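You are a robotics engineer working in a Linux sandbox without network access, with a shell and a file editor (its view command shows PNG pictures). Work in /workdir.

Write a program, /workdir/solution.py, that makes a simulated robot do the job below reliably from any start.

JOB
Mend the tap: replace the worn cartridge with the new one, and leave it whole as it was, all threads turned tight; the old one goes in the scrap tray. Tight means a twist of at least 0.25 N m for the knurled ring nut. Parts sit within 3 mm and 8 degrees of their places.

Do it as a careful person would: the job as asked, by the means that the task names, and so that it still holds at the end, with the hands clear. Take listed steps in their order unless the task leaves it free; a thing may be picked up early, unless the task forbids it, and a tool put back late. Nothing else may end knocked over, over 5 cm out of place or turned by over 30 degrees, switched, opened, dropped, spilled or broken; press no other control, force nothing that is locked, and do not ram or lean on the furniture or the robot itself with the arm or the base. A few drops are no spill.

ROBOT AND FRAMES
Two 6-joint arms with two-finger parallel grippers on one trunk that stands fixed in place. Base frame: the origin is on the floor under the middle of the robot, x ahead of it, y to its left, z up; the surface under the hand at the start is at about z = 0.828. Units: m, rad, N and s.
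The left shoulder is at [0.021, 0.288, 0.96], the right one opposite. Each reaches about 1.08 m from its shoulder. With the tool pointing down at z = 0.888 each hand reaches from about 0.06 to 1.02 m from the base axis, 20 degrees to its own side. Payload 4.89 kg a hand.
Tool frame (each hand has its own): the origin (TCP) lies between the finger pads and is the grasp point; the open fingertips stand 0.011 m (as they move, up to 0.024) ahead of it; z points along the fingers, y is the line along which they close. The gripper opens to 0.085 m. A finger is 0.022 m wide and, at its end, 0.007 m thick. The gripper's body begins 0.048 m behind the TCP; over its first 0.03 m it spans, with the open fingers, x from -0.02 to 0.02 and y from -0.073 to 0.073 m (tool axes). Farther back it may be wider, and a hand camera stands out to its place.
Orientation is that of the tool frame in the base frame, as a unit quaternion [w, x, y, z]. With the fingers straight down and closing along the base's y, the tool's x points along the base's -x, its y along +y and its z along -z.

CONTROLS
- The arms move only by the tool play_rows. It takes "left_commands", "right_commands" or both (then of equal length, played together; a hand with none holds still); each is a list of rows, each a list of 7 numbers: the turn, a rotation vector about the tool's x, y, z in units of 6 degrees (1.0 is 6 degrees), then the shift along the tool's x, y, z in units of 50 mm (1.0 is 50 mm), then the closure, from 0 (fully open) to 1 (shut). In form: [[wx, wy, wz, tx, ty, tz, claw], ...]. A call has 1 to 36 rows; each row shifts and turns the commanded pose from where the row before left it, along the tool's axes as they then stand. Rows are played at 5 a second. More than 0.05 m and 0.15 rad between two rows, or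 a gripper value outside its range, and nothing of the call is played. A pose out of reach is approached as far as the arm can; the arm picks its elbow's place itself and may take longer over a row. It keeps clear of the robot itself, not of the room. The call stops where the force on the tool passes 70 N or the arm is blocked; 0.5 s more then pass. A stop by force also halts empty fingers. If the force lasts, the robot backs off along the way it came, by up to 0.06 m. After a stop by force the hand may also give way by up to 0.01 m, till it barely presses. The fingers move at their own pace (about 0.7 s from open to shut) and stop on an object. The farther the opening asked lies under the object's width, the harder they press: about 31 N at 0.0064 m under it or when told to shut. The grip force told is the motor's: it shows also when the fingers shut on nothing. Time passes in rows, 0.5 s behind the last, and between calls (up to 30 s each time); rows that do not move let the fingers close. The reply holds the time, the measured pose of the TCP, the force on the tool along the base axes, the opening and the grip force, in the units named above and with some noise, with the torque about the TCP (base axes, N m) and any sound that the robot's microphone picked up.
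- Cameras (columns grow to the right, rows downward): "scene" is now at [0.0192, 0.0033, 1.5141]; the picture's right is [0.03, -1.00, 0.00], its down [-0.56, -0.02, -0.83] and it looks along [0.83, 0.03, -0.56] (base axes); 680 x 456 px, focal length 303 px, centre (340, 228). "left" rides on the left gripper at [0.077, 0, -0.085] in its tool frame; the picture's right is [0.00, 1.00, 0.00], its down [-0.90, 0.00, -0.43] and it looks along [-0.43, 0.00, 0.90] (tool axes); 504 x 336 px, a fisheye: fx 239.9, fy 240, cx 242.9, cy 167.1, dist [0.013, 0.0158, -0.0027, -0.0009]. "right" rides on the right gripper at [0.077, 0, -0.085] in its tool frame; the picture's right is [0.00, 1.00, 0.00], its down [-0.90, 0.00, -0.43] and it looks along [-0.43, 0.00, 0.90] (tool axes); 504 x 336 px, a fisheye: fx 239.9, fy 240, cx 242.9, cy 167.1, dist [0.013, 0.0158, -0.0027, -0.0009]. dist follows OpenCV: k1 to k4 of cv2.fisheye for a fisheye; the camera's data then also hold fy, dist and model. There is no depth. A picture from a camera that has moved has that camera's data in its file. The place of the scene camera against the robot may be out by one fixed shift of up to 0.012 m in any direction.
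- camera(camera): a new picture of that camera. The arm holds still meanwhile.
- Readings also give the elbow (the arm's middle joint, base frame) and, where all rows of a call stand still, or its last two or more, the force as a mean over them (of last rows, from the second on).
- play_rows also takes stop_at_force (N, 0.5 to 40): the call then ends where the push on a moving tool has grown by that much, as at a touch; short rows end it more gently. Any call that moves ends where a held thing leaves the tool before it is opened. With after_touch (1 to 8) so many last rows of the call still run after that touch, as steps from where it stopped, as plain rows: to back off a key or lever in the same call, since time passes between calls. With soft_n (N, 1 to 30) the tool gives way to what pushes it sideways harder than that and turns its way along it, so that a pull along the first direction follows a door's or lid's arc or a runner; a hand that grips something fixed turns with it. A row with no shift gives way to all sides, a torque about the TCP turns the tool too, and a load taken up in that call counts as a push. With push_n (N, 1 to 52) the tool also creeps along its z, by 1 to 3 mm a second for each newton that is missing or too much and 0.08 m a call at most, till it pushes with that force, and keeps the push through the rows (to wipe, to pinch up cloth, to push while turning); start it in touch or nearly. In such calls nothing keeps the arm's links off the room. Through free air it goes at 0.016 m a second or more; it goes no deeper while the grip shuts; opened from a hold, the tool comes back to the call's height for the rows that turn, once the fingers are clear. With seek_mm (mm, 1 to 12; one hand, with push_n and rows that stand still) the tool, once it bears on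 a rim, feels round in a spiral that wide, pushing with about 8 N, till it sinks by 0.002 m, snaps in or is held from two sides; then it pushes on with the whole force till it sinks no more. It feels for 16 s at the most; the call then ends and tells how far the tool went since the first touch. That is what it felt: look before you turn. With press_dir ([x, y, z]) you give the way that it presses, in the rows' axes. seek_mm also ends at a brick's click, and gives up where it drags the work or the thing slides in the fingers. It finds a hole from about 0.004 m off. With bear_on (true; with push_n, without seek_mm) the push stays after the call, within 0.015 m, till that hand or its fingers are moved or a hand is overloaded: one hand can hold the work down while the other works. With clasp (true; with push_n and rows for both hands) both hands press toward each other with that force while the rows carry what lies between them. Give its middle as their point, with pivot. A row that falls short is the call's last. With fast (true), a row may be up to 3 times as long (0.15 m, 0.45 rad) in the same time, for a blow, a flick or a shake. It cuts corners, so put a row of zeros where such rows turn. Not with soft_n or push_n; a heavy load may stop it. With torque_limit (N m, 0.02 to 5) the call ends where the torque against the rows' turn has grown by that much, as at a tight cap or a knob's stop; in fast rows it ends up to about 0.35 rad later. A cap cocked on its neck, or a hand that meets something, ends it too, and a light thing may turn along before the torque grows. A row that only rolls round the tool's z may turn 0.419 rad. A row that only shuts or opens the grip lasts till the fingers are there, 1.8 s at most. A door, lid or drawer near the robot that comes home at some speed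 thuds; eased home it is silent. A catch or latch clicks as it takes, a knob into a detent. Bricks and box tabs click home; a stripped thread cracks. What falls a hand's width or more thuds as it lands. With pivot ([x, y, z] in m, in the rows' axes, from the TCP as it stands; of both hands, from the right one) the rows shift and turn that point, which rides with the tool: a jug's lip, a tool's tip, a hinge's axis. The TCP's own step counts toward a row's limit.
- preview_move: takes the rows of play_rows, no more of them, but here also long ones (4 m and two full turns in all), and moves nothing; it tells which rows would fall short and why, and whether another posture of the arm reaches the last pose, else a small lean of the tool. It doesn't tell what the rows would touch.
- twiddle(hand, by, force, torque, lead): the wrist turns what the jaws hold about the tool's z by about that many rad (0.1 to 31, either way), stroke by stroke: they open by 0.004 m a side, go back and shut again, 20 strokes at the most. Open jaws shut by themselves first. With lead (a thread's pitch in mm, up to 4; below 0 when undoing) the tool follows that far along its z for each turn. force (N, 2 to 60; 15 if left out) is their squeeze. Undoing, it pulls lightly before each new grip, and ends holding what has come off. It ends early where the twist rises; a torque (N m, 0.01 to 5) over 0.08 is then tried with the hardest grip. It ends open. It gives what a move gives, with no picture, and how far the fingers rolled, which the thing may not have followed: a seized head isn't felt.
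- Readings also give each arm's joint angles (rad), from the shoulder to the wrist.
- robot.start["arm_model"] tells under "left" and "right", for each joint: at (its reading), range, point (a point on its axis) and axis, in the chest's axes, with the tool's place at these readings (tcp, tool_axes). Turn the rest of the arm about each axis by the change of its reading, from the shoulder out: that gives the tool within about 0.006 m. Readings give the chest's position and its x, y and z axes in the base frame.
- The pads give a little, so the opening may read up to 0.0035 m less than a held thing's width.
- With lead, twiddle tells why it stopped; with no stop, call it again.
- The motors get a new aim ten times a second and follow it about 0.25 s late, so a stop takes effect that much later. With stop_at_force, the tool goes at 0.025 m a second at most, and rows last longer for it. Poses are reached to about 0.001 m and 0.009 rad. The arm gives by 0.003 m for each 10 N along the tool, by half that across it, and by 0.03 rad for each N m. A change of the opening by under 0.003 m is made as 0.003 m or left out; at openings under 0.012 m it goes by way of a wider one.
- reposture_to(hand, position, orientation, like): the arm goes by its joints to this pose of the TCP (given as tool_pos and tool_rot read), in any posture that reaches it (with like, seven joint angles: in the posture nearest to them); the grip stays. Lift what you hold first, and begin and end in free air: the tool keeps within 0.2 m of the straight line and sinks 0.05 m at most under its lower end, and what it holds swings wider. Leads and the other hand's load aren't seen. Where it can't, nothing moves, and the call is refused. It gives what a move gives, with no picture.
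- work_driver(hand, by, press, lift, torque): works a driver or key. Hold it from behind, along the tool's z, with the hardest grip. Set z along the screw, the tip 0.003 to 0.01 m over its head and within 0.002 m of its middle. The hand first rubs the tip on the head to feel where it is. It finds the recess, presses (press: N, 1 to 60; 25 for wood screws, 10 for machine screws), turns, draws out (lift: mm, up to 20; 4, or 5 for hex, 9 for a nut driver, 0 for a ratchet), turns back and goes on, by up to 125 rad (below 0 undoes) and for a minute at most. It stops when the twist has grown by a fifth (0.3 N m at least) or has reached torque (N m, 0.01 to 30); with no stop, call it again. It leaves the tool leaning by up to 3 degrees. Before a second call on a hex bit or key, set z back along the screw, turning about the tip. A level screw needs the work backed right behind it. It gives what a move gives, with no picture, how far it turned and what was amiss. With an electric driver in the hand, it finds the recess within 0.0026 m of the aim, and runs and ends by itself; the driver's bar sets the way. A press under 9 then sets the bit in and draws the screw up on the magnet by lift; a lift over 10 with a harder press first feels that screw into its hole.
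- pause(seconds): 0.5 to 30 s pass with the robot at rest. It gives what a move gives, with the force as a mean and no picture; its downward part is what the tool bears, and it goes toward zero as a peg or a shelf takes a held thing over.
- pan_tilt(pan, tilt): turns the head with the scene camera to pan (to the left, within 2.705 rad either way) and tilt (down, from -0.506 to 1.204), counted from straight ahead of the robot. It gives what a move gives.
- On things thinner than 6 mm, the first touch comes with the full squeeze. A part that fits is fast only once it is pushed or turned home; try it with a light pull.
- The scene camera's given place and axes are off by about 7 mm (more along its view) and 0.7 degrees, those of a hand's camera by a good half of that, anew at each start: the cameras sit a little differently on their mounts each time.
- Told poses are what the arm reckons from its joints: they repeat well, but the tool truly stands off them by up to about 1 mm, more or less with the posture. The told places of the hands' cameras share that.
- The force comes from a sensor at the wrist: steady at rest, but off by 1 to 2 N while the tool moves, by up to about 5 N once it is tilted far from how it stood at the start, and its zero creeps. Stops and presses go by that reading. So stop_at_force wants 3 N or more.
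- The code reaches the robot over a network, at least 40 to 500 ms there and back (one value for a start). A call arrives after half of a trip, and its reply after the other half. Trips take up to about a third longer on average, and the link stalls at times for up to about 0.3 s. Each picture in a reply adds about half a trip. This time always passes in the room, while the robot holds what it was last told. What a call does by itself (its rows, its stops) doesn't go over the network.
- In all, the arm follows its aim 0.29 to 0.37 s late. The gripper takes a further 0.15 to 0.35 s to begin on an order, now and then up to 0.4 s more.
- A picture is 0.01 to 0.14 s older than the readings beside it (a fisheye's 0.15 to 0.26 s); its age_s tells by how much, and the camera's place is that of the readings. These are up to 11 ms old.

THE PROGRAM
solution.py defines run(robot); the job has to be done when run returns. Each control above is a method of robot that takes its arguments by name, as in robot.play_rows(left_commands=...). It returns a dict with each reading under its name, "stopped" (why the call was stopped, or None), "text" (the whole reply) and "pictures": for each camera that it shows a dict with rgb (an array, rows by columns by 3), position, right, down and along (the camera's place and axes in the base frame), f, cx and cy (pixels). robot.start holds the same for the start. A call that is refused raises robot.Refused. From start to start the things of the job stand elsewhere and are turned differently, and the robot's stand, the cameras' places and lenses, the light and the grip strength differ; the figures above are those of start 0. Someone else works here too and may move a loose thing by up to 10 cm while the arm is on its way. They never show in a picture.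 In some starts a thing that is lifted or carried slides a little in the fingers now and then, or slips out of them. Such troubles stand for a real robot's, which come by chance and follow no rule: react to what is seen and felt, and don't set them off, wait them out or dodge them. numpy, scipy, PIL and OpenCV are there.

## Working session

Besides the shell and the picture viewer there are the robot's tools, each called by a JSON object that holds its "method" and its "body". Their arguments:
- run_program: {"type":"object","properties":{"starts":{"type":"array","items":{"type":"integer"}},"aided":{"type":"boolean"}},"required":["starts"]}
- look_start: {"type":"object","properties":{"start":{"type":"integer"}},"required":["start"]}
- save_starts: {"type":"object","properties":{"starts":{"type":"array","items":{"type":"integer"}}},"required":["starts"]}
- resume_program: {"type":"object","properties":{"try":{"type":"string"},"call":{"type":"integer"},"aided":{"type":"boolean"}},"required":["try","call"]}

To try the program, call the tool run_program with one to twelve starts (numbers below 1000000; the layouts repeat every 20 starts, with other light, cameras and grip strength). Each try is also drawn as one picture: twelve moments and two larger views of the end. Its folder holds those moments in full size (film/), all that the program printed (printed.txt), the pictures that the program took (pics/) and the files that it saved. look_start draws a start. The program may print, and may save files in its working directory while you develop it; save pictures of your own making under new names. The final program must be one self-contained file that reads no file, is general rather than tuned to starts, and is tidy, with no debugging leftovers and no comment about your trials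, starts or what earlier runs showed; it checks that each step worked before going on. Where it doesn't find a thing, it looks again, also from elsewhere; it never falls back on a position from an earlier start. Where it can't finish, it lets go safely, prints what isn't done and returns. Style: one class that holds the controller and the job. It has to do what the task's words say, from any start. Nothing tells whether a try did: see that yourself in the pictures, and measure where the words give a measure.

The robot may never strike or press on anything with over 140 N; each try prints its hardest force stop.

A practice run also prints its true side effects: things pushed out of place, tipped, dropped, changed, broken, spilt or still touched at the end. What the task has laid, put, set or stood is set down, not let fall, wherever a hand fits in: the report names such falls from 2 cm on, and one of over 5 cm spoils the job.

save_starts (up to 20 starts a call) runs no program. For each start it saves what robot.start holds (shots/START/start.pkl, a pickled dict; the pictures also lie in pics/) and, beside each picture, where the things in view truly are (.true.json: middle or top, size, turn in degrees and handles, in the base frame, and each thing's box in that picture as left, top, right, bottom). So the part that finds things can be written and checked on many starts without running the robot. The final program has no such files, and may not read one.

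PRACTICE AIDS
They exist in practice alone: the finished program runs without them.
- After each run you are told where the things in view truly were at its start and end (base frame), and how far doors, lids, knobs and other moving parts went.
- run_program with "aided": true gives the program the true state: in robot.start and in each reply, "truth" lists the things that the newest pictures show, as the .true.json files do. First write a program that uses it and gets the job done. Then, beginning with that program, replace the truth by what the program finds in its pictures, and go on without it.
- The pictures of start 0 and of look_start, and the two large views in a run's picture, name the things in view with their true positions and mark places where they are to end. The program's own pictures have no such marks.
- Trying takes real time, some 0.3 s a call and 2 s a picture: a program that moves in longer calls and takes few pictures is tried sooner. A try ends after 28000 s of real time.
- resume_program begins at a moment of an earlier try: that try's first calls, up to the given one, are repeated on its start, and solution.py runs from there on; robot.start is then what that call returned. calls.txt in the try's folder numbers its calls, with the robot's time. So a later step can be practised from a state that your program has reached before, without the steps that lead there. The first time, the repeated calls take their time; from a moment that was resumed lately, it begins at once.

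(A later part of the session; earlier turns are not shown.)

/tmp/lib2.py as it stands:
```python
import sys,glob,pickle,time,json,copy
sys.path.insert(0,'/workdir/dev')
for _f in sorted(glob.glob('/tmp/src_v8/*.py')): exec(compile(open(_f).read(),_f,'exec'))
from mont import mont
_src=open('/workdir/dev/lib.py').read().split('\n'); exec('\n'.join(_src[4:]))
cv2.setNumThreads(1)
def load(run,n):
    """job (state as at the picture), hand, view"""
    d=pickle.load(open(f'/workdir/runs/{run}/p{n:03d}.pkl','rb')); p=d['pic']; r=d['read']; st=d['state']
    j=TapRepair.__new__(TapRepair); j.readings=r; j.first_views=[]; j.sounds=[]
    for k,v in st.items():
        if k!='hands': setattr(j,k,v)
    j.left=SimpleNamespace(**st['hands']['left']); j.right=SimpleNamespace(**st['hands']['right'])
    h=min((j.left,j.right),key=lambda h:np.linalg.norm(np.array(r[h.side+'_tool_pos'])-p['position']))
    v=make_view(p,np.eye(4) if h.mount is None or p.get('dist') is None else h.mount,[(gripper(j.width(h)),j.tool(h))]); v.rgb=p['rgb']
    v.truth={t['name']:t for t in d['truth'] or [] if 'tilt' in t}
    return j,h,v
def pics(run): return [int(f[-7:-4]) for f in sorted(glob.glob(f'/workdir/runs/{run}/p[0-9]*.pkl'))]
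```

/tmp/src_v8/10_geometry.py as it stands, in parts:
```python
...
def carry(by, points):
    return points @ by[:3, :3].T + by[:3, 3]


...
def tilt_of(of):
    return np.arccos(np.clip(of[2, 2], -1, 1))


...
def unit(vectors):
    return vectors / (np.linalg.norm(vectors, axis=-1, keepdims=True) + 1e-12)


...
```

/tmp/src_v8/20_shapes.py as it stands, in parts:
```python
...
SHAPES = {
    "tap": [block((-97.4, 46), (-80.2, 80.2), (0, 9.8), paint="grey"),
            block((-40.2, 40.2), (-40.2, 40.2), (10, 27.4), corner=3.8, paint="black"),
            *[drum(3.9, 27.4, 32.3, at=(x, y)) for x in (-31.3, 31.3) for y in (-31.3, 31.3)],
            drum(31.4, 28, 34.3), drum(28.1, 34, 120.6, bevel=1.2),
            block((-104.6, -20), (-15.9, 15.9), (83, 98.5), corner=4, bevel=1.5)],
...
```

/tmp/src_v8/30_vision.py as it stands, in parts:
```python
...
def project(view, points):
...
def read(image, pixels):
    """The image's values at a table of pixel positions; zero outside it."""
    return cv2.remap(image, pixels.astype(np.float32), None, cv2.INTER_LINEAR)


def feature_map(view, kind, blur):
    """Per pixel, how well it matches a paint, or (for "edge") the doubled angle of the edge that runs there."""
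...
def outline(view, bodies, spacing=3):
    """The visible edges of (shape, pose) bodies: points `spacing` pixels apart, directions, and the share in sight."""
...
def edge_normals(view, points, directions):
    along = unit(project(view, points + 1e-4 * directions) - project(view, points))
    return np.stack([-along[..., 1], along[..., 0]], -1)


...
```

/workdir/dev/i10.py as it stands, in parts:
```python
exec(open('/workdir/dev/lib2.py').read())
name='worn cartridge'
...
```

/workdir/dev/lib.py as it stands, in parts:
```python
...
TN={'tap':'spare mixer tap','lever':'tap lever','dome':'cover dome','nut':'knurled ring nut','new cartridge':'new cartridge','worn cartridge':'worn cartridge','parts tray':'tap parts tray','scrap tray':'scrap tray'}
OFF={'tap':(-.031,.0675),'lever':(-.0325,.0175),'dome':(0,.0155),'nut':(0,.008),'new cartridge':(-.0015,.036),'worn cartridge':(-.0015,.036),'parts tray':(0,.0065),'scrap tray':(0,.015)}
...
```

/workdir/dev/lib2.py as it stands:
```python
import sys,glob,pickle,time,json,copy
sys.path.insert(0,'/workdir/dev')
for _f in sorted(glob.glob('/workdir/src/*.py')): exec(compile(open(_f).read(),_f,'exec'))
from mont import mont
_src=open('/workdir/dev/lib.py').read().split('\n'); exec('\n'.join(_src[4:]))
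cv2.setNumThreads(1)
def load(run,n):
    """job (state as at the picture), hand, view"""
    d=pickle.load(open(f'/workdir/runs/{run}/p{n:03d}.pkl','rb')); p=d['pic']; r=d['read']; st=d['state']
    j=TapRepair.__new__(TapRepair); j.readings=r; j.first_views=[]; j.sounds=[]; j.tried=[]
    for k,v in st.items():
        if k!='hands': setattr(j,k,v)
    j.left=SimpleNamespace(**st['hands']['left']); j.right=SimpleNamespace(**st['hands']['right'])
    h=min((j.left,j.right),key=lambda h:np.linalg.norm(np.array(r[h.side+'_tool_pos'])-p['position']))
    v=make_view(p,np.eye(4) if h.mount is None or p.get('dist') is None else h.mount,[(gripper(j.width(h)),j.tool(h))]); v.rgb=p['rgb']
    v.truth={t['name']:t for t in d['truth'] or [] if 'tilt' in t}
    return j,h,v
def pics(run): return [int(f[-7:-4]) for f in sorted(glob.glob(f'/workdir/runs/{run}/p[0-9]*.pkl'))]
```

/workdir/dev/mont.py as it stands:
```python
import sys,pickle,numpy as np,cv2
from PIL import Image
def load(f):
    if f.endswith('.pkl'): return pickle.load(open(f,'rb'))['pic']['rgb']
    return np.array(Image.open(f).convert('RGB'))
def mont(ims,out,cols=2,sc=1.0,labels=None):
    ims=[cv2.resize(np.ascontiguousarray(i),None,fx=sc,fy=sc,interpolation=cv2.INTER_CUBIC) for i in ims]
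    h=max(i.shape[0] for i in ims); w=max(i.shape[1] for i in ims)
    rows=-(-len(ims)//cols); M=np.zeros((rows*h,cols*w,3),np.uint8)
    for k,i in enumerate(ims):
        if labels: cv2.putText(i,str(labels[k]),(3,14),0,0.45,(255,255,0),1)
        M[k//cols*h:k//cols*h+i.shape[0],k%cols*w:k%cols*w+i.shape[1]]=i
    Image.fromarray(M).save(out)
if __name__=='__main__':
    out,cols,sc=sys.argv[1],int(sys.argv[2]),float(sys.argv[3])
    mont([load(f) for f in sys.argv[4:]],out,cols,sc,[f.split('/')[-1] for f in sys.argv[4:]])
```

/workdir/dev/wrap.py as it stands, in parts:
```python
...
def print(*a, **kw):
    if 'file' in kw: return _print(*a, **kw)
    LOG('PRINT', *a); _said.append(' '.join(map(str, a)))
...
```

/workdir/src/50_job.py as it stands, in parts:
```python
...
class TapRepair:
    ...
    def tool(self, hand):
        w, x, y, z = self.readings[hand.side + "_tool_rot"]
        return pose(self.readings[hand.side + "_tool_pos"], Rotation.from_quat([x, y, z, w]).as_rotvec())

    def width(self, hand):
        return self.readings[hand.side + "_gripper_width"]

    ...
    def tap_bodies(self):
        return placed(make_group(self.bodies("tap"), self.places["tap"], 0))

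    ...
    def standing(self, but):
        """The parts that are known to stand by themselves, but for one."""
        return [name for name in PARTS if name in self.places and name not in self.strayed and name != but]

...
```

```bash
cd /workdir && grep -v "  \. r [0-9]* at" runs/039_start2/log.txt | cut -c1-175 | head -40; python dev/events.py runs/039_start2 | cut -c1-170
```

```text
  0 t619  > pick_up right worn cartridge
  0 t619   > find right worn cartridge
  4 t632     . r 3 stop_a=6 at [ 676.3 -126.8  942.6] F [-2.1  0.  -0.2] Tz 0.11 w85.3  
  9 t643     . r 3 stop_a=6 at [ 632.  -151.6  942.6] F [-1.8  0.8  1.4] Tz 0.01 w85.3  
 14 t655     . r 3 stop_a=6 at [ 675.3 -177.1  942.6] F [-2.5  0.6  1.8] Tz 0.0 w85.3  
 16 t656    = inspect right worn cartridge at [ 661.4 -151.7  847. ] q0.47 err [-0.7  0.5 -0.7] yaw 27.4 tilt 75.2/76 cpu14
 16 t656   > lying_grip right worn cartridge
 22 t681   . r 2 stop_a=8 at [ 608.5 -228.6  882.9] F [-2.3  1.5  2.3] Tz -0.13 w25.1  
 24 t684   . r 5 stop_a=20 at [ 608.5 -228.3  894.6] F [-2.8  1.3  1.9] Tz -0.17 w11.9  
 25 t686   . r 2 stop_a=10 at [ 607.7 -228.5  919.3] F [-2.   1.7  1.4] Tz -0.15 w11.9  
 26 t687   . r 2 stop_a=10 at [ 608.4 -228.7  942.7] F [-2.2  2.1  1.5] Tz -0.18 w11.9  
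 26 t687  > put_down right
 31 t693   = measure_grip right worn cartridge q0.35 grip [-47.7   0.2  67.9] [40.8 -0.1] err [ 0.2 -0.3 -0.6] yaw 27.3 tilt 45.5/46 PRIOR [ 0.3 -0.3  0.1] yaw 27.3 tilt 45.5/
 31 t693   = measure scrap tray True q0.71 err [ 1.7 -1.8  0. ] yaw -0.8 tilt 0.0/0 cpu0
 36 t704   . r 19 stop_a=3.5 at [ 638.6 -185.5  867.4] F [-2.2  1.5  2.5] Tz -0.17 w11.9 the force on the tool changed by a 
 39 t708   > find right worn cartridge
 43 t722     . r 3 stop_a=6 at [ 684.4 -126.7  942. ] F [-2.   0.4 -0.1] Tz 0.12 w84.8  
 48 t733     . r 3 stop_a=6 at [ 639.3 -152.3  942.3] F [-0.9  1.7  1.7] Tz -0.01 w84.8  
 53 t745     . r 3 stop_a=6 at [ 683.8 -177.5  943.4] F [-2.7  1.4  1.7] Tz -0.01 w84.8  
 55 t746    = inspect right worn cartridge at [ 669.  -152.2  847. ] q0.42 err [-0.5  1.  -0.1] yaw 5.7 tilt 89.0/90 cpu15
 59 t768     . r 1 stop_a=6 at [ 659.9   34.6 1062. ] F [-1.7  0.8  0.9] Tz 0.0 w84.8  
 63 t774     . r 1 stop_a=6 at [ 705.4    9.4 1060.6] F [-3.2  2.   0.5] Tz -0.03 w84.8  
 65 t775    = inspect right worn cartridge at [689.7  34.9 965.6] q0.18 err [  9.9 202.2 106.9] yaw 175.3 tilt 113.2/90 cpu2
 68 t785  . l 1 at [ 331.1  661.8 1266. ] F [0.1 0.9 0.6] Tz 0.01 w64.0  
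 69 t786  . l 1 at [ 330.4  660.1 1267.8] F [1.2 0.1 0.3] Tz 0.01 w64.0  
 69 t786  PRINT DONE
== runs/039_start2
  t 689-691 worn cartridge [0.637, -0.2, 1.026, 153.0, 76] -> [0.651, -0.165, 1.01, -176.0, 46] | in R [-22.7   1.4  42.5] 109 -> [-22.7   1.9  42.5] 135 w 0.0119
  t 694-696 worn cartridge [0.652, -0.164, 1.01, -176.0, 46] -> [0.664, -0.154, 1.026, 158.0, 75] | in R [-22.9   1.7  41.9] 135 -> [-23.    1.9  42.7] 110 w 0.0119
  t 700-704 worn cartridge [0.665, -0.154, 0.883, 158.0, 75] -> [0.666, -0.154, 0.85, 136.0, 91] | in R [-23.2   1.9  42.6] 110 -> [-27.6   0.7  35.8] 88 w 0.0119
   
```

```bash
cd /workdir && for r in 038_start17 038_start13 038_start8; do echo == $r; grep "INJECT worn" runs/$r/log.txt; python dev/events.py runs/$r | grep worn | cut -c1-175 | tail -7; done; tail -14 runs/039_start2/log.txt >/dev/null; awk '$1>=32 && $1<=39' runs/039_start2/log.txt | cut -c1-130; grep -h "thud" runs/039_start2/truth.jsonl | cut -c1-30; ls /tmp/cands | wc -l
```

```text
== 038_start17
1725 t3922   INJECT worn cartridge tilt 24 at [ 589.9 -287.1 1035.4]
  t 3913-3917 worn cartridge [0.634, -0.008, 1.023, -46.0, 0] -> [0.585, -0.29, 1.025, -59.0, 15] | in R [ 5.1 -0.8 29. ] -82 -> [ 5.4 -0.9 28.4] -81 w 0.0228
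  t 3918-3920 worn cartridge [0.585, -0.29, 1.006, -59.0, 15] -> [0.575, -0.293, 1.012, -61.0, 39] | in R [ 5.8 -1.  28.9] -81 -> [ 5.3 -0.4 28.5] -83 w 0.0228
  t 3920-3921 worn cartridge [0.575, -0.293, 1.012, -61.0, 39] -> [0.587, -0.235, 0.859, -19.0, 73] | in R [ 5.3 -0.4 28.5] -83 -> [-87.   49.4 153.9] -41 w 0.0437
  t 4009-4010 worn cartridge [0.591, -0.283, 0.859, -19.0, 73] -> [0.592, -0.276, 0.851, -8.0, 90] | in R [13.1 -1.   9.1] 79 -> [20.2 -0.9 16.9] 90 w 0.0499
== 038_start13
171 t362   INJECT worn cartridge tilt 0 at [ 556.8 -108.7 1052. ]
  t 360-361 worn cartridge [0.555, -0.045, 1.023, -88.0, 0] -> [0.558, -0.106, 1.023, -91.0, 3] | in R [ 1.6  1.4 28.9] -125 -> [ 2.3  1.7 28.9] -125 w 0.0224
  t 361-362 worn cartridge [0.558, -0.106, 1.023, -91.0, 3] -> [0.498, -0.189, 0.846, 94.0, 90] | in R [ 2.3  1.7 28.9] -125 -> [131.3 -31.7 184.7] 60 w 0.0424
  t 362-364 worn cartridge [0.498, -0.189, 0.846, 94.0, 90] -> [0.501, -0.202, 0.844, -63.0, 90] | in R [131.3 -31.7 184.7] 60 -> [136.3 -44.1 185.9] -97 w 0.0
== 038_start8
171 t357   INJECT worn cartridge tilt 0 at [ 715.4 -108.4 1052.2]
  t 355-357 worn cartridge [0.718, -0.107, 1.024, -101.0, 0] -> [0.719, -0.108, 0.969, -89.0, 4] | in R [ 4.2  0.2 27.9] -126 -> [17.9 -1.  81.3] -114 w 0.0423
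  t 401-404 worn cartridge [0.719, -0.109, 1.022, -90.0, 4] -> [0.71, -0.361, 1.022, -92.0, 16] | in R [ 4.9  2.2 29.4] -167 -> [ 4.2  2.2 30.4] -166 w 0.0231
  t 407-408 worn cartridge [0.709, -0.36, 0.988, -92.0, 16] -> [0.713, -0.354, 0.964, -92.0, 0] | in R [ 4.2  2.6 29.5] -166 -> [ 4.9  2.6 29.5] -166 w 0.0231
 32 t694   . r 2 at [ 638.2 -182.5 1051.9] F [-1.5  0.4  0.3] Tz 0.01 w11.9  
 33 t696   . r 4 at [ 637.6 -185.5 1051.8] F [-2.3  1.2  1.9] Tz -0.13 w11.9  
 34 t698   . r 4 at [ 638.  -185.9  983.5] F [-3.3  1.7  1.3] Tz -0.21 w11.9  
 35 t700   . r 7 at [ 638.8 -186.   908.5] F [-2.3  1.9  1.9] Tz -0.16 w11.9  
 36 t704   . r 19 stop_a=3.5 at [ 638.6 -185.5  867.4] F [-2.2  1.5  2.5] Tz -0.17 w11.9 the force on the tool changed by a 
 38 t707   . r 4 at [ 625.3 -199.8  901.8] F [-2.   1.8  1.4] Tz -0.17 w27.5  
 39 t708   . r 1 at [ 625.5 -199.6  932.1] F [-2.7  1.7  2.1] Tz -0.17 w27.5  
 39 t708   > find right worn cartridge
43
```

```bash
cd /workdir && export OMP_NUM_THREADS=1 OPENBLAS_NUM_THREADS=1 && for i in $(seq 45); do pgrep -f dev/i9.py >/dev/null || break; sleep 10; done; cat /tmp/o1.txt /tmp/o2.txt | head -5; cat > dev/i11.py <<'E'
exec(open('/workdir/dev/lib2.py').read())
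def variants(view,bodies):
    points,directions,share=outline(view,bodies,3)
    if len(points)*3<40: return np.zeros(4)
    nx,ny=edge_normals(view,points,directions).T; d=np.c_[nx*nx-ny*ny,2*nx*ny]
    s=np.sum(read(feature_map(view,'edge',0),project(view,points)[None])[0]*d,1); k=min(2*share,1)
    w=1/np.sum(np.maximum(d@d.T,0)**2,1)
    main=unit(d.sum(0)); w2=1-d@main
    across=np.average(s,weights=w2)
    return k*np.array([s.mean(),np.average(s,weights=w),across,np.average(s,weights=w2**2)])
R=[]
for f in sorted(glob.glob('/tmp/cands/*.pkl')):
    c=pickle.load(open(f,'rb')); name=c['name']
    L=[load(c['run'],k) for k in c['ns']]; L=[x for x in L if x[0].width(x[1])>.08 and x[1].side==c['side'] and x[0].tool(x[1])[2,2]>-.97]
    j=L[-1][0]; vs=[x[2] for x in L]; t=vs[-1].truth[TN[name]]
    for v in vs: v.blockers+=j.tap_bodies()+[(SHAPES[p],j.places[p]) for p in j.standing(name)]
    T=np.zeros(4);F=np.zeros(4)
    for s,l,w in c['cands']:
        if s*l<.25: continue
        sc=np.sort([variants(v,[(SHAPES[name],w)]) for v in vs],0); sc=np.minimum(sc,sc[-2]+.1).mean(0)*l
        e=np.linalg.norm(carry(w,np.array([OFF[name][0],0,OFF[name][1]]))-t['centre'])
        if e<.006 and abs(np.degrees(tilt_of(w))-t['tilt'])<15: T=np.maximum(T,sc)
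        elif e>.04 or T[0]==0: F=np.maximum(F,sc*(e>.012))
    R.append((name,T,F))
for name in ('lever','dome'):
    T=np.array([r[1] for r in R if r[0]==name and r[1][0]>0]);F=np.array([r[2] for r in R if r[0]==name and r[1][0]==0])
    print(name,len(T),len(F))
    for k in range(4): print('  ',k,'true',np.sort(T[:,k])[:7],'false',np.sort(F[:,k])[-7:])
E
python dev/i11.py
```

```text
60
60
lever 14 26
   0 true [0.49 0.51 0.56 0.57 0.57 0.61 0.62] false [0.43 0.43 0.43 0.44 0.44 0.49 0.51]
   1 true [0.47 0.51 0.54 0.54 0.54 0.58 0.58] false [0.28 0.28 0.29 0.29 0.34 0.36 0.42]
   2 true [0.42 0.47 0.5  0.51 0.51 0.53 0.53] false [0.2  0.22 0.24 0.25 0.37 0.38 0.43]
   3 true [0.39 0.46 0.48 0.51 0.51 0.54 0.54] false [0.22 0.23 0.26 0.27 0.37 0.39 0.47]
dome 15 5
   0 true [0.49 0.5  0.52 0.54 0.55 0.56 0.59] false [0.31 0.31 0.32 0.32 0.36]
   1 true [0.48 0.5  0.52 0.54 0.55 0.56 0.59] false [0.31 0.32 0.33 0.34 0.36]
   2 true [0.49 0.51 0.52 0.53 0.53 0.55 0.56] false [0.37 0.37 0.37 0.43 0.43]
   3 true [0.48 0.48 0.52 0.53 0.53 0.54 0.55] false [0.39 0.4  0.4  0.45 0.45]
```

```bash
cd /workdir && cat mk.sh && wc -l src/*.py && cat src/10_geometry.py src/20_shapes.py
```

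```text
#!/bin/bash
# mk.sh final | mk.sh [extra dev files]
cd /workdir
if [ "$1" = final ]; then cat src/*.py > solution.py; else cat src/*.py dev/wrap.py "$@" > solution.py; fi
python -m py_compile solution.py && wc -l solution.py
  105 src/10_geometry.py
  133 src/20_shapes.py
  264 src/30_vision.py
   41 src/40_arm.py
  902 src/50_job.py
 1445 total
"""Replace the cartridge of a mixer tap.

Lever, dome and ring nut are taken off and parked, the worn cartridge goes into the scrap tray, the new one is
put in, and the tap is built up again. Things are found by fitting shape models to the edges and colours in the
pictures. Poses are 4 x 4 matrices in the base frame; units are m, rad and N unless mm is said.
"""
from itertools import product
from types import SimpleNamespace

import cv2
import numpy as np
from scipy.spatial import cKDTree
from scipy.spatial.transform import Rotation

MM = 0.001
TURN = 2 * np.pi
UP = np.array([0.0, 0.0, 1.0])


# ---------------------------------------------------------------------------------------------- poses

def pose(place=(0, 0, 0), turn=(0, 0, 0)):
    """The pose with this place and this rotation vector."""
    result = np.eye(4)
    result[:3, :3] = Rotation.from_rotvec(turn).as_matrix()
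    result[:3, 3] = place
    return result


def upright(place, yaw=0.0):
    return pose(place, yaw * UP)


def shifted(start, by):
    return pose(by) @ start


def spun(where, angle):
    """The pose turned about the vertical through its own place."""
    return upright(where[:3, 3], angle) @ shifted(where, -where[:3, 3])


def carry(by, points):
    return points @ by[:3, :3].T + by[:3, 3]


def inverse(of):
    return np.linalg.inv(of)


def rotation_vector(matrix):
    return Rotation.from_matrix(matrix[:3, :3]).as_rotvec()


def angle_between(a, b):
    return np.linalg.norm(rotation_vector(inverse(a) @ b))


def tilt_of(of):
    return np.arccos(np.clip(of[2, 2], -1, 1))


def yaw_of(of):
    """The turn about the vertical, told by the y axis, which stays level when a tool is pitched."""
    return np.arctan2(-of[0, 1], of[1, 1])


def tool_down(place, yaw=0.0, pitch=0.0):
    """A tool pose with the fingers down; a pitch leans their tips away from the hand camera's side."""
    return upright(place, yaw) @ pose(turn=(0, np.pi - pitch, 0))


def tool_across(place, closing):
    """A tool pose that closes along this direction, with the fingers as far down as that allows."""
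    along = unit(closing * closing[2] - UP)
    return pose(place, rotation_vector(np.c_[np.cross(closing, along), closing, along]))


def wrap(angle, period=TURN):
    return (angle + period / 2) % period - period / 2


def first(entry):
    return entry[0]


def unit(vectors):
    return vectors / (np.linalg.norm(vectors, axis=-1, keepdims=True) + 1e-12)


def distance(a, b):
    """The level distance between two poses."""
    return np.linalg.norm(a[:2, 3] - b[:2, 3])


def lattice(low, high, step):
    """Points that fill a box, at most a step apart."""
    lines = [np.linspace(a, b, int(np.ceil((b - a) / step)) + 1) for a, b in zip(low, high)]
    return np.stack(np.meshgrid(*lines), -1).reshape(-1, 3)


def grid(radius, step):
    """Level shifts, a step apart, that reach the radius on every side."""
    line = step * np.arange(-np.ceil(radius / step), np.ceil(radius / step) + 1)
    return np.array([[x, y, 0] for x in line for y in line])

# ---------------------------------------------------------------------------------------------- shapes

def bevelled(profile, bevel):
    """The profile with its corners rounded, but for those on the axis."""
    points = []
    for before, corner, after in zip(np.roll(profile, 1, 0), profile, np.roll(profile, -1, 0)):
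        back, on = bevel * unit(before - corner), bevel * unit(after - corner)
        points += [corner + back, corner + 0.3 * (back + on), corner + on] if bevel and corner[0] else [corner]
    return np.array(points)


def solid(profile, bevel=0.0, core=(0, 0), at=(0, 0), slope=0.0, paint=None):
    """A profile of (radius, height) points in mm, swept round a rectangle of half sizes `core` that lies at `at`.

    The profile runs anticlockwise. With no core the solid is a turned part; with one it is a rounded block or a
    tray. A slope shears it upward along -x. Its edge samples hold a point, the edge's direction and the normals of
    the two faces that meet there.
    """
    profile, core, centre = bevelled(np.array(profile), bevel) * MM, np.array(core) * MM, np.array([*at, 0]) * MM
    step = TURN / 48
    angles = (np.arange(48) + 0.5) * step
    arc = np.c_[np.cos(angles), np.sin(angles)]
    outline = [np.c_[np.sign(arc) * core, arc]]
    for axis in (0, 1):
        for along in np.arange(MM - core[axis], core[axis], 2 * MM):
            outline += [np.roll([[along, side * core[1 - axis]], [0, side]], axis, 1).reshape(1, 4) for side in (-1, 1)]
    outline = np.vstack(outline)
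    foot, out = np.pad(outline[:, :2], ((0, 0), (0, 1))) + centre, np.pad(outline[:, 2:], ((0, 0), (0, 1)))
    round_about = np.cross(UP, out)
    runs = np.roll(profile, -1, 0) - profile
    samples = []
    for k, (radius, height) in enumerate(profile):
        before, after = unit(runs[k - 1]), unit(runs[k])
        face = after[1] * out - after[0] * UP
        if radius > 0:
            samples.append(np.stack([foot + radius * out + height * UP, round_about,
                                     before[1] * out - before[0] * UP, face], 1))
        length = np.linalg.norm(runs[k])
        for along in np.arange(MM / 2, length, 1.5 * MM) if 2 * radius + runs[k][0] > 0 and after[1] else []:
            r, z = profile[k] + along * after
            lean = after[1] * round_about * step / 2
            samples.append(np.stack([foot + r * out + z * UP, after[0] * out + after[1] * UP,
                                     face - lean, face + lean], 1)[:48])

    samples = np.concatenate(samples)
    samples[:, :2, 2] -= slope * samples[:, :2, 0]
    samples[:, 2:, 0] += slope * samples[:, 2:, 2]

    cell = MM / 4
    bottom = profile[:, 1].min() - 2 * cell
    cells = np.round((profile - [0, bottom]) / cell).astype(np.int32)
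    section = cv2.fillPoly(np.zeros(cells.max(0)[::-1] + 3, np.uint8), [cells], 1)

    def contains(points):
        beyond = np.maximum(np.abs(points[..., :2] - centre[:2]) - core, 0)
        row = np.clip((points[..., 2] + slope * points[..., 0] - bottom) / cell + 0.5, 0, len(section) - 1)
        column = np.minimum(np.hypot(beyond[..., 0], beyond[..., 1]) / cell + 0.5, section.shape[1] - 1)
        return section[row.astype(int), column.astype(int)] > 0

    low, high = samples[:, 0].min(0), samples[:, 0].max(0)
    cloud = np.random.default_rng(0).uniform(low, high, (600, 3))
    return SimpleNamespace(samples=samples, contains=contains, low=low, high=high, paint=paint,
                           cloud=cloud[contains(cloud)][:40])


def drum(radius, bottom, top, **options):
    return solid([(0, bottom), (radius, bottom), (radius, top), (0, top)], **options)


def block(x, y, z, corner=0.5, **options):
    """A block over these ranges in mm, with its upright edges rounded."""
    return drum(corner, *z, core=(np.ptp(x) / 2 - corner, np.ptp(y) / 2 - corner), at=(np.mean(x), np.mean(y)),
                **options)


def tray(size, height, corner, draft, paint):
    return [solid([(0, 0), (corner - draft, 0), (corner, height), (corner - 1, height), (corner - 4, 4), (0, 4)],
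                  core=np.array(size) / 2 - corner, paint=paint)]


def cartridge(body, neck, stem):
    return [drum(17.5, 3, 37.3, bevel=0.4, paint=body), drum(11.8, 37.3, 52.2, bevel=0.5, paint=neck),
            block((-4, 4), (-4, 4), (52.6, 72.3), paint=stem),
            block((-20.5, -17), (-2.4, 2.4), (29.3, 37.3))]


# Each shape stands on z = 0 with its axis along z. The spout, the lever's handle and the lug point along -x.
SHAPES = {
    "tap": [block((-97.4, 46), (-80.2, 80.2), (0, 9.8), paint="grey"),
            block((-40.2, 40.2), (-40.2, 40.2), (10, 27.4), corner=3.8, paint="black"),
            *[drum(3.9, 27.4, 32.3, at=(x, y)) for x in (-31.3, 31.3) for y in (-31.3, 31.3)],
            drum(31.4, 28, 34.3), drum(28.1, 34, 120.6, bevel=1.2),
            block((-104.6, -20), (-15.9, 15.9), (83, 98.5), corner=4, bevel=1.5)],
    "socket": [solid([(18, 0), (21.2, 0), (21.2, 15.2), (18, 15.2)], paint="brass")],
    "lever": [drum(20.2, 0, 29.5, bevel=2.6),
              block((-85.4, -18), (-8.8, 8.8), (18.5, 24.4), corner=2, bevel=1, slope=0.114),
              drum(2, 28.7, 29.1, at=(-8.2, -4)), drum(2, 28.7, 29.1, at=(-8.2, 4))],
    "dome": [solid([(26, 0.5), (28.5, 0.5), (28.5, 21.5), (27.4, 25.1), (25.3, 28.6), (22.6, 30.9), (18, 31.8),
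                    (13.6, 31.8), (13.6, 22), (26, 20)])],
    "nut": [solid([(22, -0.5), (24.6, -0.5), (24.6, 16.5), (12.2, 16.5), (12.2, 12), (22, 12)], bevel=1.2,
                  paint="brass")],
    "new cartridge": cartridge("blue", "grey", "brass"),
    "worn cartridge": cartridge(None, "brass", "green"),
    "parts tray": tray((200, 260), 11.5, 13, 0.3, "grey"),
    "scrap tray": tray((118.5, 138.8), 29.6, 11, 2, "red"),
}
HULLS = {name: np.vstack([part.samples[::5, 0] for part in shape]) for name, shape in SHAPES.items()}

# Hue (degrees), its tolerance and the least saturation of each paint.
HUES = {"red": (349, 21, 0.45), "brass": (42, 11, 0.35), "green": (72, 35, 0.25), "blue": (226, 20, 0.45)}


def grounded(name, turned, place):
    """The pose in which a thing that is turned like this rests on a floor, with its middle over the place."""
    points = carry(turned, HULLS[name])
    return shifted(turned, place - np.r_[(points.min(0) + points.max(0))[:2] / 2, points[:, 2].min()])


def middle_of(name, where):
    points = carry(where, HULLS[name])
    return (points.min(0) + points.max(0)) / 2


def postures(name, floor, on_axis):
    """Poses that cover the ways in which a part can be turned at a point of a floor or of the tap's axis."""
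    leans = [(0, roll) for roll in range(-7 if name == "lever" else 0, 6 if "cartridge" in name else 9)]
    if name == "lever":     # either end may be propped up on something
        leans += product((-0.35, 0.35), range(-6, 9, 2))
    turns = [pose(turn=Rotation.from_euler("ZYX", (yaw * TURN / 24, pitch, roll * np.pi / 8)).as_rotvec())
             for yaw in range(24) for pitch, roll in leans if name not in ("nut", "dome") or yaw == 0 or 0 < roll < 8]
    return [shifted(turned, floor) if on_axis and tilt_of(turned) < 0.5 else grounded(name, turned, floor)
            for turned in turns]
```

```bash
cd /workdir && cat src/30_vision.py src/40_arm.py
```

```text
# ---------------------------------------------------------------------------------------------- vision

def finger_reach(opening):
    """How far the fingertips stand ahead of the TCP at this opening."""
    return np.interp(opening, [0.0, 0.024, 0.049, 0.056, 0.07, 0.085], [0.0243, 0.024, 0.0215, 0.0205, 0.0168, 0.011])


def gripper(opening):
    """The room that the fingers and their links take up, as a shape in the tool frame."""
    def contains(points):
        behind = finger_reach(opening) - points[..., 2]
        side = np.abs(points[..., 1]) - opening / 2
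        links = np.maximum(behind - 0.03, 0)
        return ((behind > -0.0007) & (np.abs(points[..., 0]) < 0.012 + np.minimum(links, 0.008))
                & (side > -0.0007) & (side < 0.009 + 2 * links))
    return [SimpleNamespace(contains=contains, low=np.array([-0.02, -0.1, -0.08]), high=np.array([0.02, 0.1, 0.025]))]


def make_view(picture, mount, blockers=()):
    """A picture with its lens and its pose, corrected by how the camera sits on its mount."""
    told = pose(picture["position"])
    told[:3, :3] = Rotation.from_matrix(np.c_[picture["right"], picture["down"], picture["along"]]).as_matrix()
    rgb = np.asarray(picture["rgb"], np.float32)
    return SimpleNamespace(told=told, pose=told @ mount, image=cv2.GaussianBlur(rgb, (0, 0), 0.7), maps={},
                           focal=np.array([picture["f"], picture.get("fy", picture["f"])]),
                           centre=np.array([picture["cx"], picture["cy"]]), dist=picture.get("dist"),
                           blockers=list(blockers))


def project(view, points):
    seen = (points - view.pose[:3, 3]) @ view.pose[:3, :3]
    if view.dist is None:
        scale = 1 / np.maximum(seen[..., 2], MM)
    else:
        off_axis = np.hypot(seen[..., 0], seen[..., 1]) + 1e-9
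        angle = np.arctan2(off_axis, seen[..., 2])
        scale = angle * np.polyval([*view.dist[3::-1], 1], angle ** 2) / off_axis
    return view.centre + view.focal * seen[..., :2] * scale[..., None]


def read(image, pixels):
    """The image's values at a table of pixel positions; zero outside it."""
    return cv2.remap(image, pixels.astype(np.float32), None, cv2.INTER_LINEAR)


def feature_map(view, kind, blur):
    """Per pixel, how well it matches a paint, or (for "edge") the doubled angle of the edge that runs there."""
    if (kind, blur) not in view.maps:
        if blur:
            gain = 1 + blur / 3 if kind == "edge" else 1
            result = gain * cv2.GaussianBlur(feature_map(view, kind, 0), (0, 0), blur)
        elif kind == "edge":
            gx, gy = (cv2.Sobel(view.image, cv2.CV_32F, *order, scale=1 / 8) for order in ((1, 0), (0, 1)))
            xx, yy, xy = (gx * gx).sum(2), (gy * gy).sum(2), (gx * gy).sum(2)
            result = np.dstack([xx - yy, 2 * xy]) / (xx + yy + 50)[..., None]
        else:
            hue, saturation, value = cv2.split(cv2.cvtColor(view.image / 255, cv2.COLOR_RGB2HSV))
            if kind == "grey":
                margin = np.minimum((0.33 - saturation) / 0.1, (value - 0.1) / 0.08)
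            elif kind == "black":
                margin = (0.25 - value) / 0.1
            else:
                middle, tolerance, least = HUES[kind]
                margin = np.minimum((tolerance - np.abs(wrap(hue - middle, 360))) / 5, (saturation - least) / 0.15)
                margin = np.minimum(margin, (value - 0.08) / 0.05)
            result = np.clip(margin + 0.5, 0, 1)
        view.maps[kind, blur] = result.astype(np.float32)
    return view.maps[kind, blur]


def changes(view, earlier, known):
    """Per pixel, how much has changed round it since an earlier view from the same place, but for the known hulls."""
    now, near = view.image * np.median(earlier.image / (view.image + 1), (0, 1)), np.ones((5, 5), np.uint8)
    difference = np.maximum(now - cv2.dilate(earlier.image, near), cv2.erode(earlier.image, near) - now).max(2)
    changed = np.clip(difference / 12 - 0.5, 0, 1).astype(np.float32)
    for hull in known:
        border = cv2.convexHull(np.clip(project(view, hull), -999, 1999).astype(np.int32))
        cv2.fillConvexPoly(changed, border, 0)
        cv2.polylines(changed, [border], True, 0, 7)
    return cv2.GaussianBlur(changed, (0, 0), 8)


def unhidden(view, points, bodies):
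    """Which points have none of the (shape, pose) bodies between them and the camera."""
    clear = np.ones(len(points), bool)
    for shape, where in bodies:
        start = carry(inverse(where), points)
        ray = unit(carry(inverse(where), view.pose[:3, 3]) - start) + 1e-9
        for part in shape:
            walls = (np.array([part.low, part.high])[:, None] - start) / ray
            enter, leave = np.maximum(walls.min(0).max(1), 1.2 * MM), walls.max(0).min(1)
            test = clear & (enter < leave)
            if test.any():
                way = np.linspace(enter[test], leave[test], 16)[..., None]
                clear[test] = ~part.contains(start[test] + way * ray[test]).any(0)
    return clear


def in_sight(view, points):
    """Which points lie in the picture with none of the view's blockers before them."""
    pixels = project(view, points)
    framed = np.all((pixels > 4) & (pixels < np.array(view.image.shape[1::-1]) - 5), 1)
    return framed & unhidden(view, points, view.blockers)


def outline(view, bodies, spacing=3):
    """The visible edges of (shape, pose) bodies: points `spacing` pixels apart, directions, and the share in sight."""
    found = []
    for shape, where in bodies:
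        samples = np.concatenate([part.samples for part in shape])
        facing = np.einsum("nkc,nc->nk", samples[:, 2:], carry(inverse(where), view.pose[:3, 3]) - samples[:, 0]) > 0
        crease = np.einsum("nc,nc->n", samples[:, 2], samples[:, 3]) < 0.75
        samples = samples[(facing[:, 0] != facing[:, 1]) | (crease & facing[:, 0])] @ where[:3, :3].T
        samples[:, 0] += where[:3, 3]
        found.append(samples)
    found = np.concatenate(found)
    lifted = found[:, 0] + 0.4 * MM * unit(found[:, 2] + found[:, 3])
    kept = np.flatnonzero(unhidden(view, lifted, bodies))
    kept = kept[np.unique(np.floor(project(view, found[kept, 0]) / spacing) @ [1, 1000], return_index=True)[1]]
    seen = kept[in_sight(view, lifted[kept])]
    return found[seen, 0], found[seen, 1], len(seen) / max(len(kept), 1)


def painted(view, bodies):
    """For each painted solid of the bodies: its paint and points that the view should show in that paint."""
    result = []
    for shape, where in bodies:
        for part in shape:
            if part.paint:
                others = [([other for other in its if other is not part], at) for its, at in bodies]
                points = carry(where, part.cloud)
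                points = points[in_sight(view, points) & unhidden(view, points, others)]
                if len(points) >= 6:
                    result.append((part.paint, points[:20]))
    return result


def edge_normals(view, points, directions):
    along = unit(project(view, points + 1e-4 * directions) - project(view, points))
    return np.stack([-along[..., 1], along[..., 0]], -1)


def match(view, bodies, shifts=np.zeros((1, 3)), blur=0, spacing=3):
    """How well the bodies agree with the picture, from 0 to about 1, at each of these shifts from their poses."""
    points, directions, share = outline(view, bodies, spacing)
    if len(points) * spacing < 40:
        return np.zeros(len(shifts))
    nx, ny = edge_normals(view, points, directions).T
    field = read(feature_map(view, "edge", blur), project(view, points + shifts[:, None]))
    score = np.mean(field[..., 0] * (nx * nx - ny * ny) + field[..., 1] * 2 * nx * ny, 1) * min(2 * share, 1)
    paints = [read(feature_map(view, paint, blur / 2), project(view, spots + shifts[:, None])).mean(1)
              for paint, spots in painted(view, bodies)]
    return score * (0.4 + 0.6 * np.mean(paints, 0)) if paints else score


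def edge_offsets(view, pixels, normals, reach):
    """How far along each normal the picture's likeliest edge lies, and a weight that tells how clear it is."""
    steps = np.arange(-reach - 1.5, reach + 1.6, 0.5)
    line = pixels[:, None] + steps[:, None] * normals[:, None]
    profile = sum(read(view.image, line + side * normals[:, None, ::-1] * [1, -1]) for side in (-1, 0, 1)) / 3
    slope = np.linalg.norm(profile[:, 2:] - profile[:, :-2], axis=2)
    low, mid, high, steps = slope[:, :-2], slope[:, 1:-1], slope[:, 2:], steps[2:-2]
    clearness = (mid >= low) * (mid > high) * mid ** 2 / (mid ** 2 + 100)
    best = np.argmax(clearness * np.exp(-(steps / reach) ** 2), 1)
    low, mid, high, clearness = (table[np.arange(len(best)), best] for table in (low, mid, high, clearness))
    return steps[best] + 0.25 * (high - low) / np.maximum(2 * mid - low - high, 1e-6) * (clearness > 0), clearness


def fit(views, groups, mount_freedom=0.0, reaches=(4, 3, 2, 2, 1.5, 1.5)):
    """Move each group's pose, and the camera's mount if that is free, till the edges lie on those in the views.

    A group has bodies (shape, pose within the group), a pose, and a freedom: the matrix whose columns are the
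    shifts and turns (base axes) that the pose may take, each as long as it is uncertain.
    """
    count = 6 * len(groups) + 6
    total = np.zeros(count)
    mount_freedom = np.eye(6) * mount_freedom
    for reach in reaches:
        tables, offsets, weights = [], [], []
        for view in views:
            for k, group in enumerate(groups):
                points, directions, _ = outline(view, placed(group))
                if len(points) == 0:
                    continue
                pixels, normals = project(view, points), edge_normals(view, points, directions)
                slope = np.stack([np.sum((project(view, points + 1e-5 * axis) - pixels) * normals, 1) / 1e-5
                                  for axis in np.eye(3)], 1)
                table = np.zeros((len(points), count))
                table[:, 6 * k:6 * k + 6] = np.c_[slope, np.cross(points - group.pose[:3, 3], slope)] @ group.freedom
                table[:, -6:] = -np.c_[slope @ view.pose[:3, :3],
                                       np.cross(points - view.pose[:3, 3], slope) @ view.pose[:3, :3]] @ mount_freedom
                offset, weight = edge_offsets(view, pixels, normals, reach)
                tables.append(table), offsets.append(offset), weights.append(weight)
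        if not tables:
            return
        table, offset, weight = np.vstack(tables), np.concatenate(offsets), np.concatenate(weights)
        step = np.zeros(count)
        for _ in range(5):
            trusted = table.T * weight / (1 + ((offset - table @ step) / (0.35 * reach)) ** 2)
            step = np.linalg.solve(trusted @ table + np.eye(count), trusted @ offset - total)
        total += step
        for group, part in zip(groups, step.reshape(-1, 6)):
            change = group.freedom @ part
            group.pose = pose(group.pose[:3, 3] + change[:3], change[3:]) @ shifted(group.pose, -group.pose[:3, 3])
        change = mount_freedom @ step[-6:]
        for view in views:
            view.pose = view.pose @ pose(change[:3], change[3:])


def placed(group):
    return [(shape, group.pose @ within) for shape, within in group.bodies]


def make_group(bodies, where, freedom):
    return SimpleNamespace(bodies=bodies, pose=where, freedom=np.eye(6) * freedom)


def search(view, bodies, guess, span, radius, freedom):
    """The best match of the bodies within a yaw span and a level radius of the guessed pose, and its pose."""
    size = max(np.linalg.norm(carry(within, part.samples[:, 0])[:, :2], axis=1).max()
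               for shape, within in bodies for part in shape)
    pixel = np.linalg.norm(guess[:3, 3] - view.pose[:3, 3]) / view.focal[0]
    step = min(np.clip(size / 7, 2 * pixel, 5 * pixel), max(radius / 2, 2 * pixel))
    turn, tile = 1.3 * step / size, 120 * pixel
    tiles = [shift for shift in grid(max(radius - tile / 2, 0), tile) if np.linalg.norm(shift) < radius + tile / 2]
    trials = [shifted(spun(guess, angle), shift) for shift in tiles
              for angle in turn * np.arange(-round(span / turn), round(span / turn) + 1)]
    shifts, unblocked = grid(min(radius, tile / 2), step), SimpleNamespace(**vars(view) | {"blockers": []})
    for keep in (10, 5, 2):
        scored = []
        for where in trials:
            scores = match(unblocked if shifts.max() > 0.03 else view, placed(make_group(bodies, where, 0)),
                           shifts, round(step / pixel) * 0.6, 4)
            scores[np.linalg.norm(where[:3, 3] + shifts - guess[:3, 3], axis=1) > radius + 2 * step] = -1
            scored.append((scores.max(), shifted(where, shifts[scores.argmax()])))
        best = [where for _, where in sorted(scored, key=first, reverse=True)[:keep]]
        if step < 2.5 * pixel and keep < 10:
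            break
        step, turn = max(step / 2, pixel), turn / 2
        shifts = grid(2 * step, step)
        trials = [spun(where, angle) for where in best for angle in ((-turn, 0, turn) if span else (0,))]
    groups = [make_group(bodies, where, freedom) for where in best[:2]]
    for group in groups:
        fit([view], [group])
    return max(((match(view, placed(group))[0], group.pose) for group in groups), key=first)


def locate(views, shape, trials, shifts):
    """The best matches in all views of a shape that is free to lie anyhow near the trial poses, with their poses."""
    def matches(where, *options):
        return np.sort([match(view, [(shape, where)], *options) for view in views], 0)

    scored = []
    for where in trials:
        scores = matches(where, shifts, 4, 6).mean(0)
        scored.append((scores.max(), shifted(where, shifts[scores.argmax()])))
    results = []
    for _, where in sorted(scored, key=first, reverse=True)[:10]:
        group = make_group([(shape, np.eye(4))], where, [0.005] * 3 + [0.1] * 3)
        fit(views, [group], reaches=(8, 6, 5, 4, 3, 2, 2, 1.5))
        scores = matches(group.pose)
        results.append((np.minimum(scores, scores[-2] + 0.1).mean(), group.pose))   # one view alone counts for little
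    return results

# ---------------------------------------------------------------------------------------------- arm

def arm_pose(model, joints):
    """The tool's pose in the chest's axes at these joint angles, and its Jacobian."""
    total, axes, points = np.eye(4), [], []
    for angle, at, point, axis in zip(joints, model["at"], np.array(model["point"]), np.array(model["axis"])):
        axes.append(total[:3, :3] @ axis)
        points.append(carry(total, point))
        turn = pose(turn=axis * (angle - at))
        total = total @ shifted(turn, point - carry(turn, point))
    tool = pose(model["tcp"])
    tool[:3, :3] = Rotation.from_matrix(np.transpose(model["tool_axes"])).as_matrix()
    tool = total @ tool
    return tool, np.c_[np.cross(axes, tool[:3, 3] - points), axes].T


def arm_joints(model, target, joints):
    """Joint angles near the given ones that put the tool at the target (chest's axes), and what is left over."""
    joints = np.array(joints, float)
    for _ in range(25):
        tool, jacobian = arm_pose(model, joints)
        error = np.r_[target[:3, 3] - tool[:3, 3], rotation_vector(target @ inverse(tool))]
        if np.linalg.norm(error) < 1e-4:
            break
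        step = jacobian.T @ np.linalg.solve(jacobian @ jacobian.T + 1e-4 * np.eye(6), error)
        joints += step / max(1, np.abs(step[:6]).max() / 0.4)
        joints[3] = max(joints[3], 0.05)
    return joints, np.linalg.norm(error)


def hand_points(opening):
    """Points all over the fingers, their links, the gripper's body, the camera and the wrist, in the tool frame."""
    reach, half = finger_reach(opening), opening / 2
    side = np.vstack([lattice((-0.011, half, reach - 0.035), (0.011, half + 0.008, reach), 0.005),
                      lattice((-0.018, half, reach - 0.05), (0.018, half + 0.02, reach - 0.035), 0.009),
                      lattice((-0.02, 0.02, -0.078), (0.02, min(half + 0.04, 0.073), reach - 0.05), 0.012)])
    return np.vstack([side, side * [1, -1, 1], lattice((-0.04, -0.045, -0.16), (0.04, 0.045, -0.078), 0.015),
                      lattice((0.04, -0.025, -0.115), (0.097, 0.025, -0.07), 0.012),
                      lattice((-0.06, -0.06, -0.31), (0.06, 0.06, -0.17), 0.02)])
```

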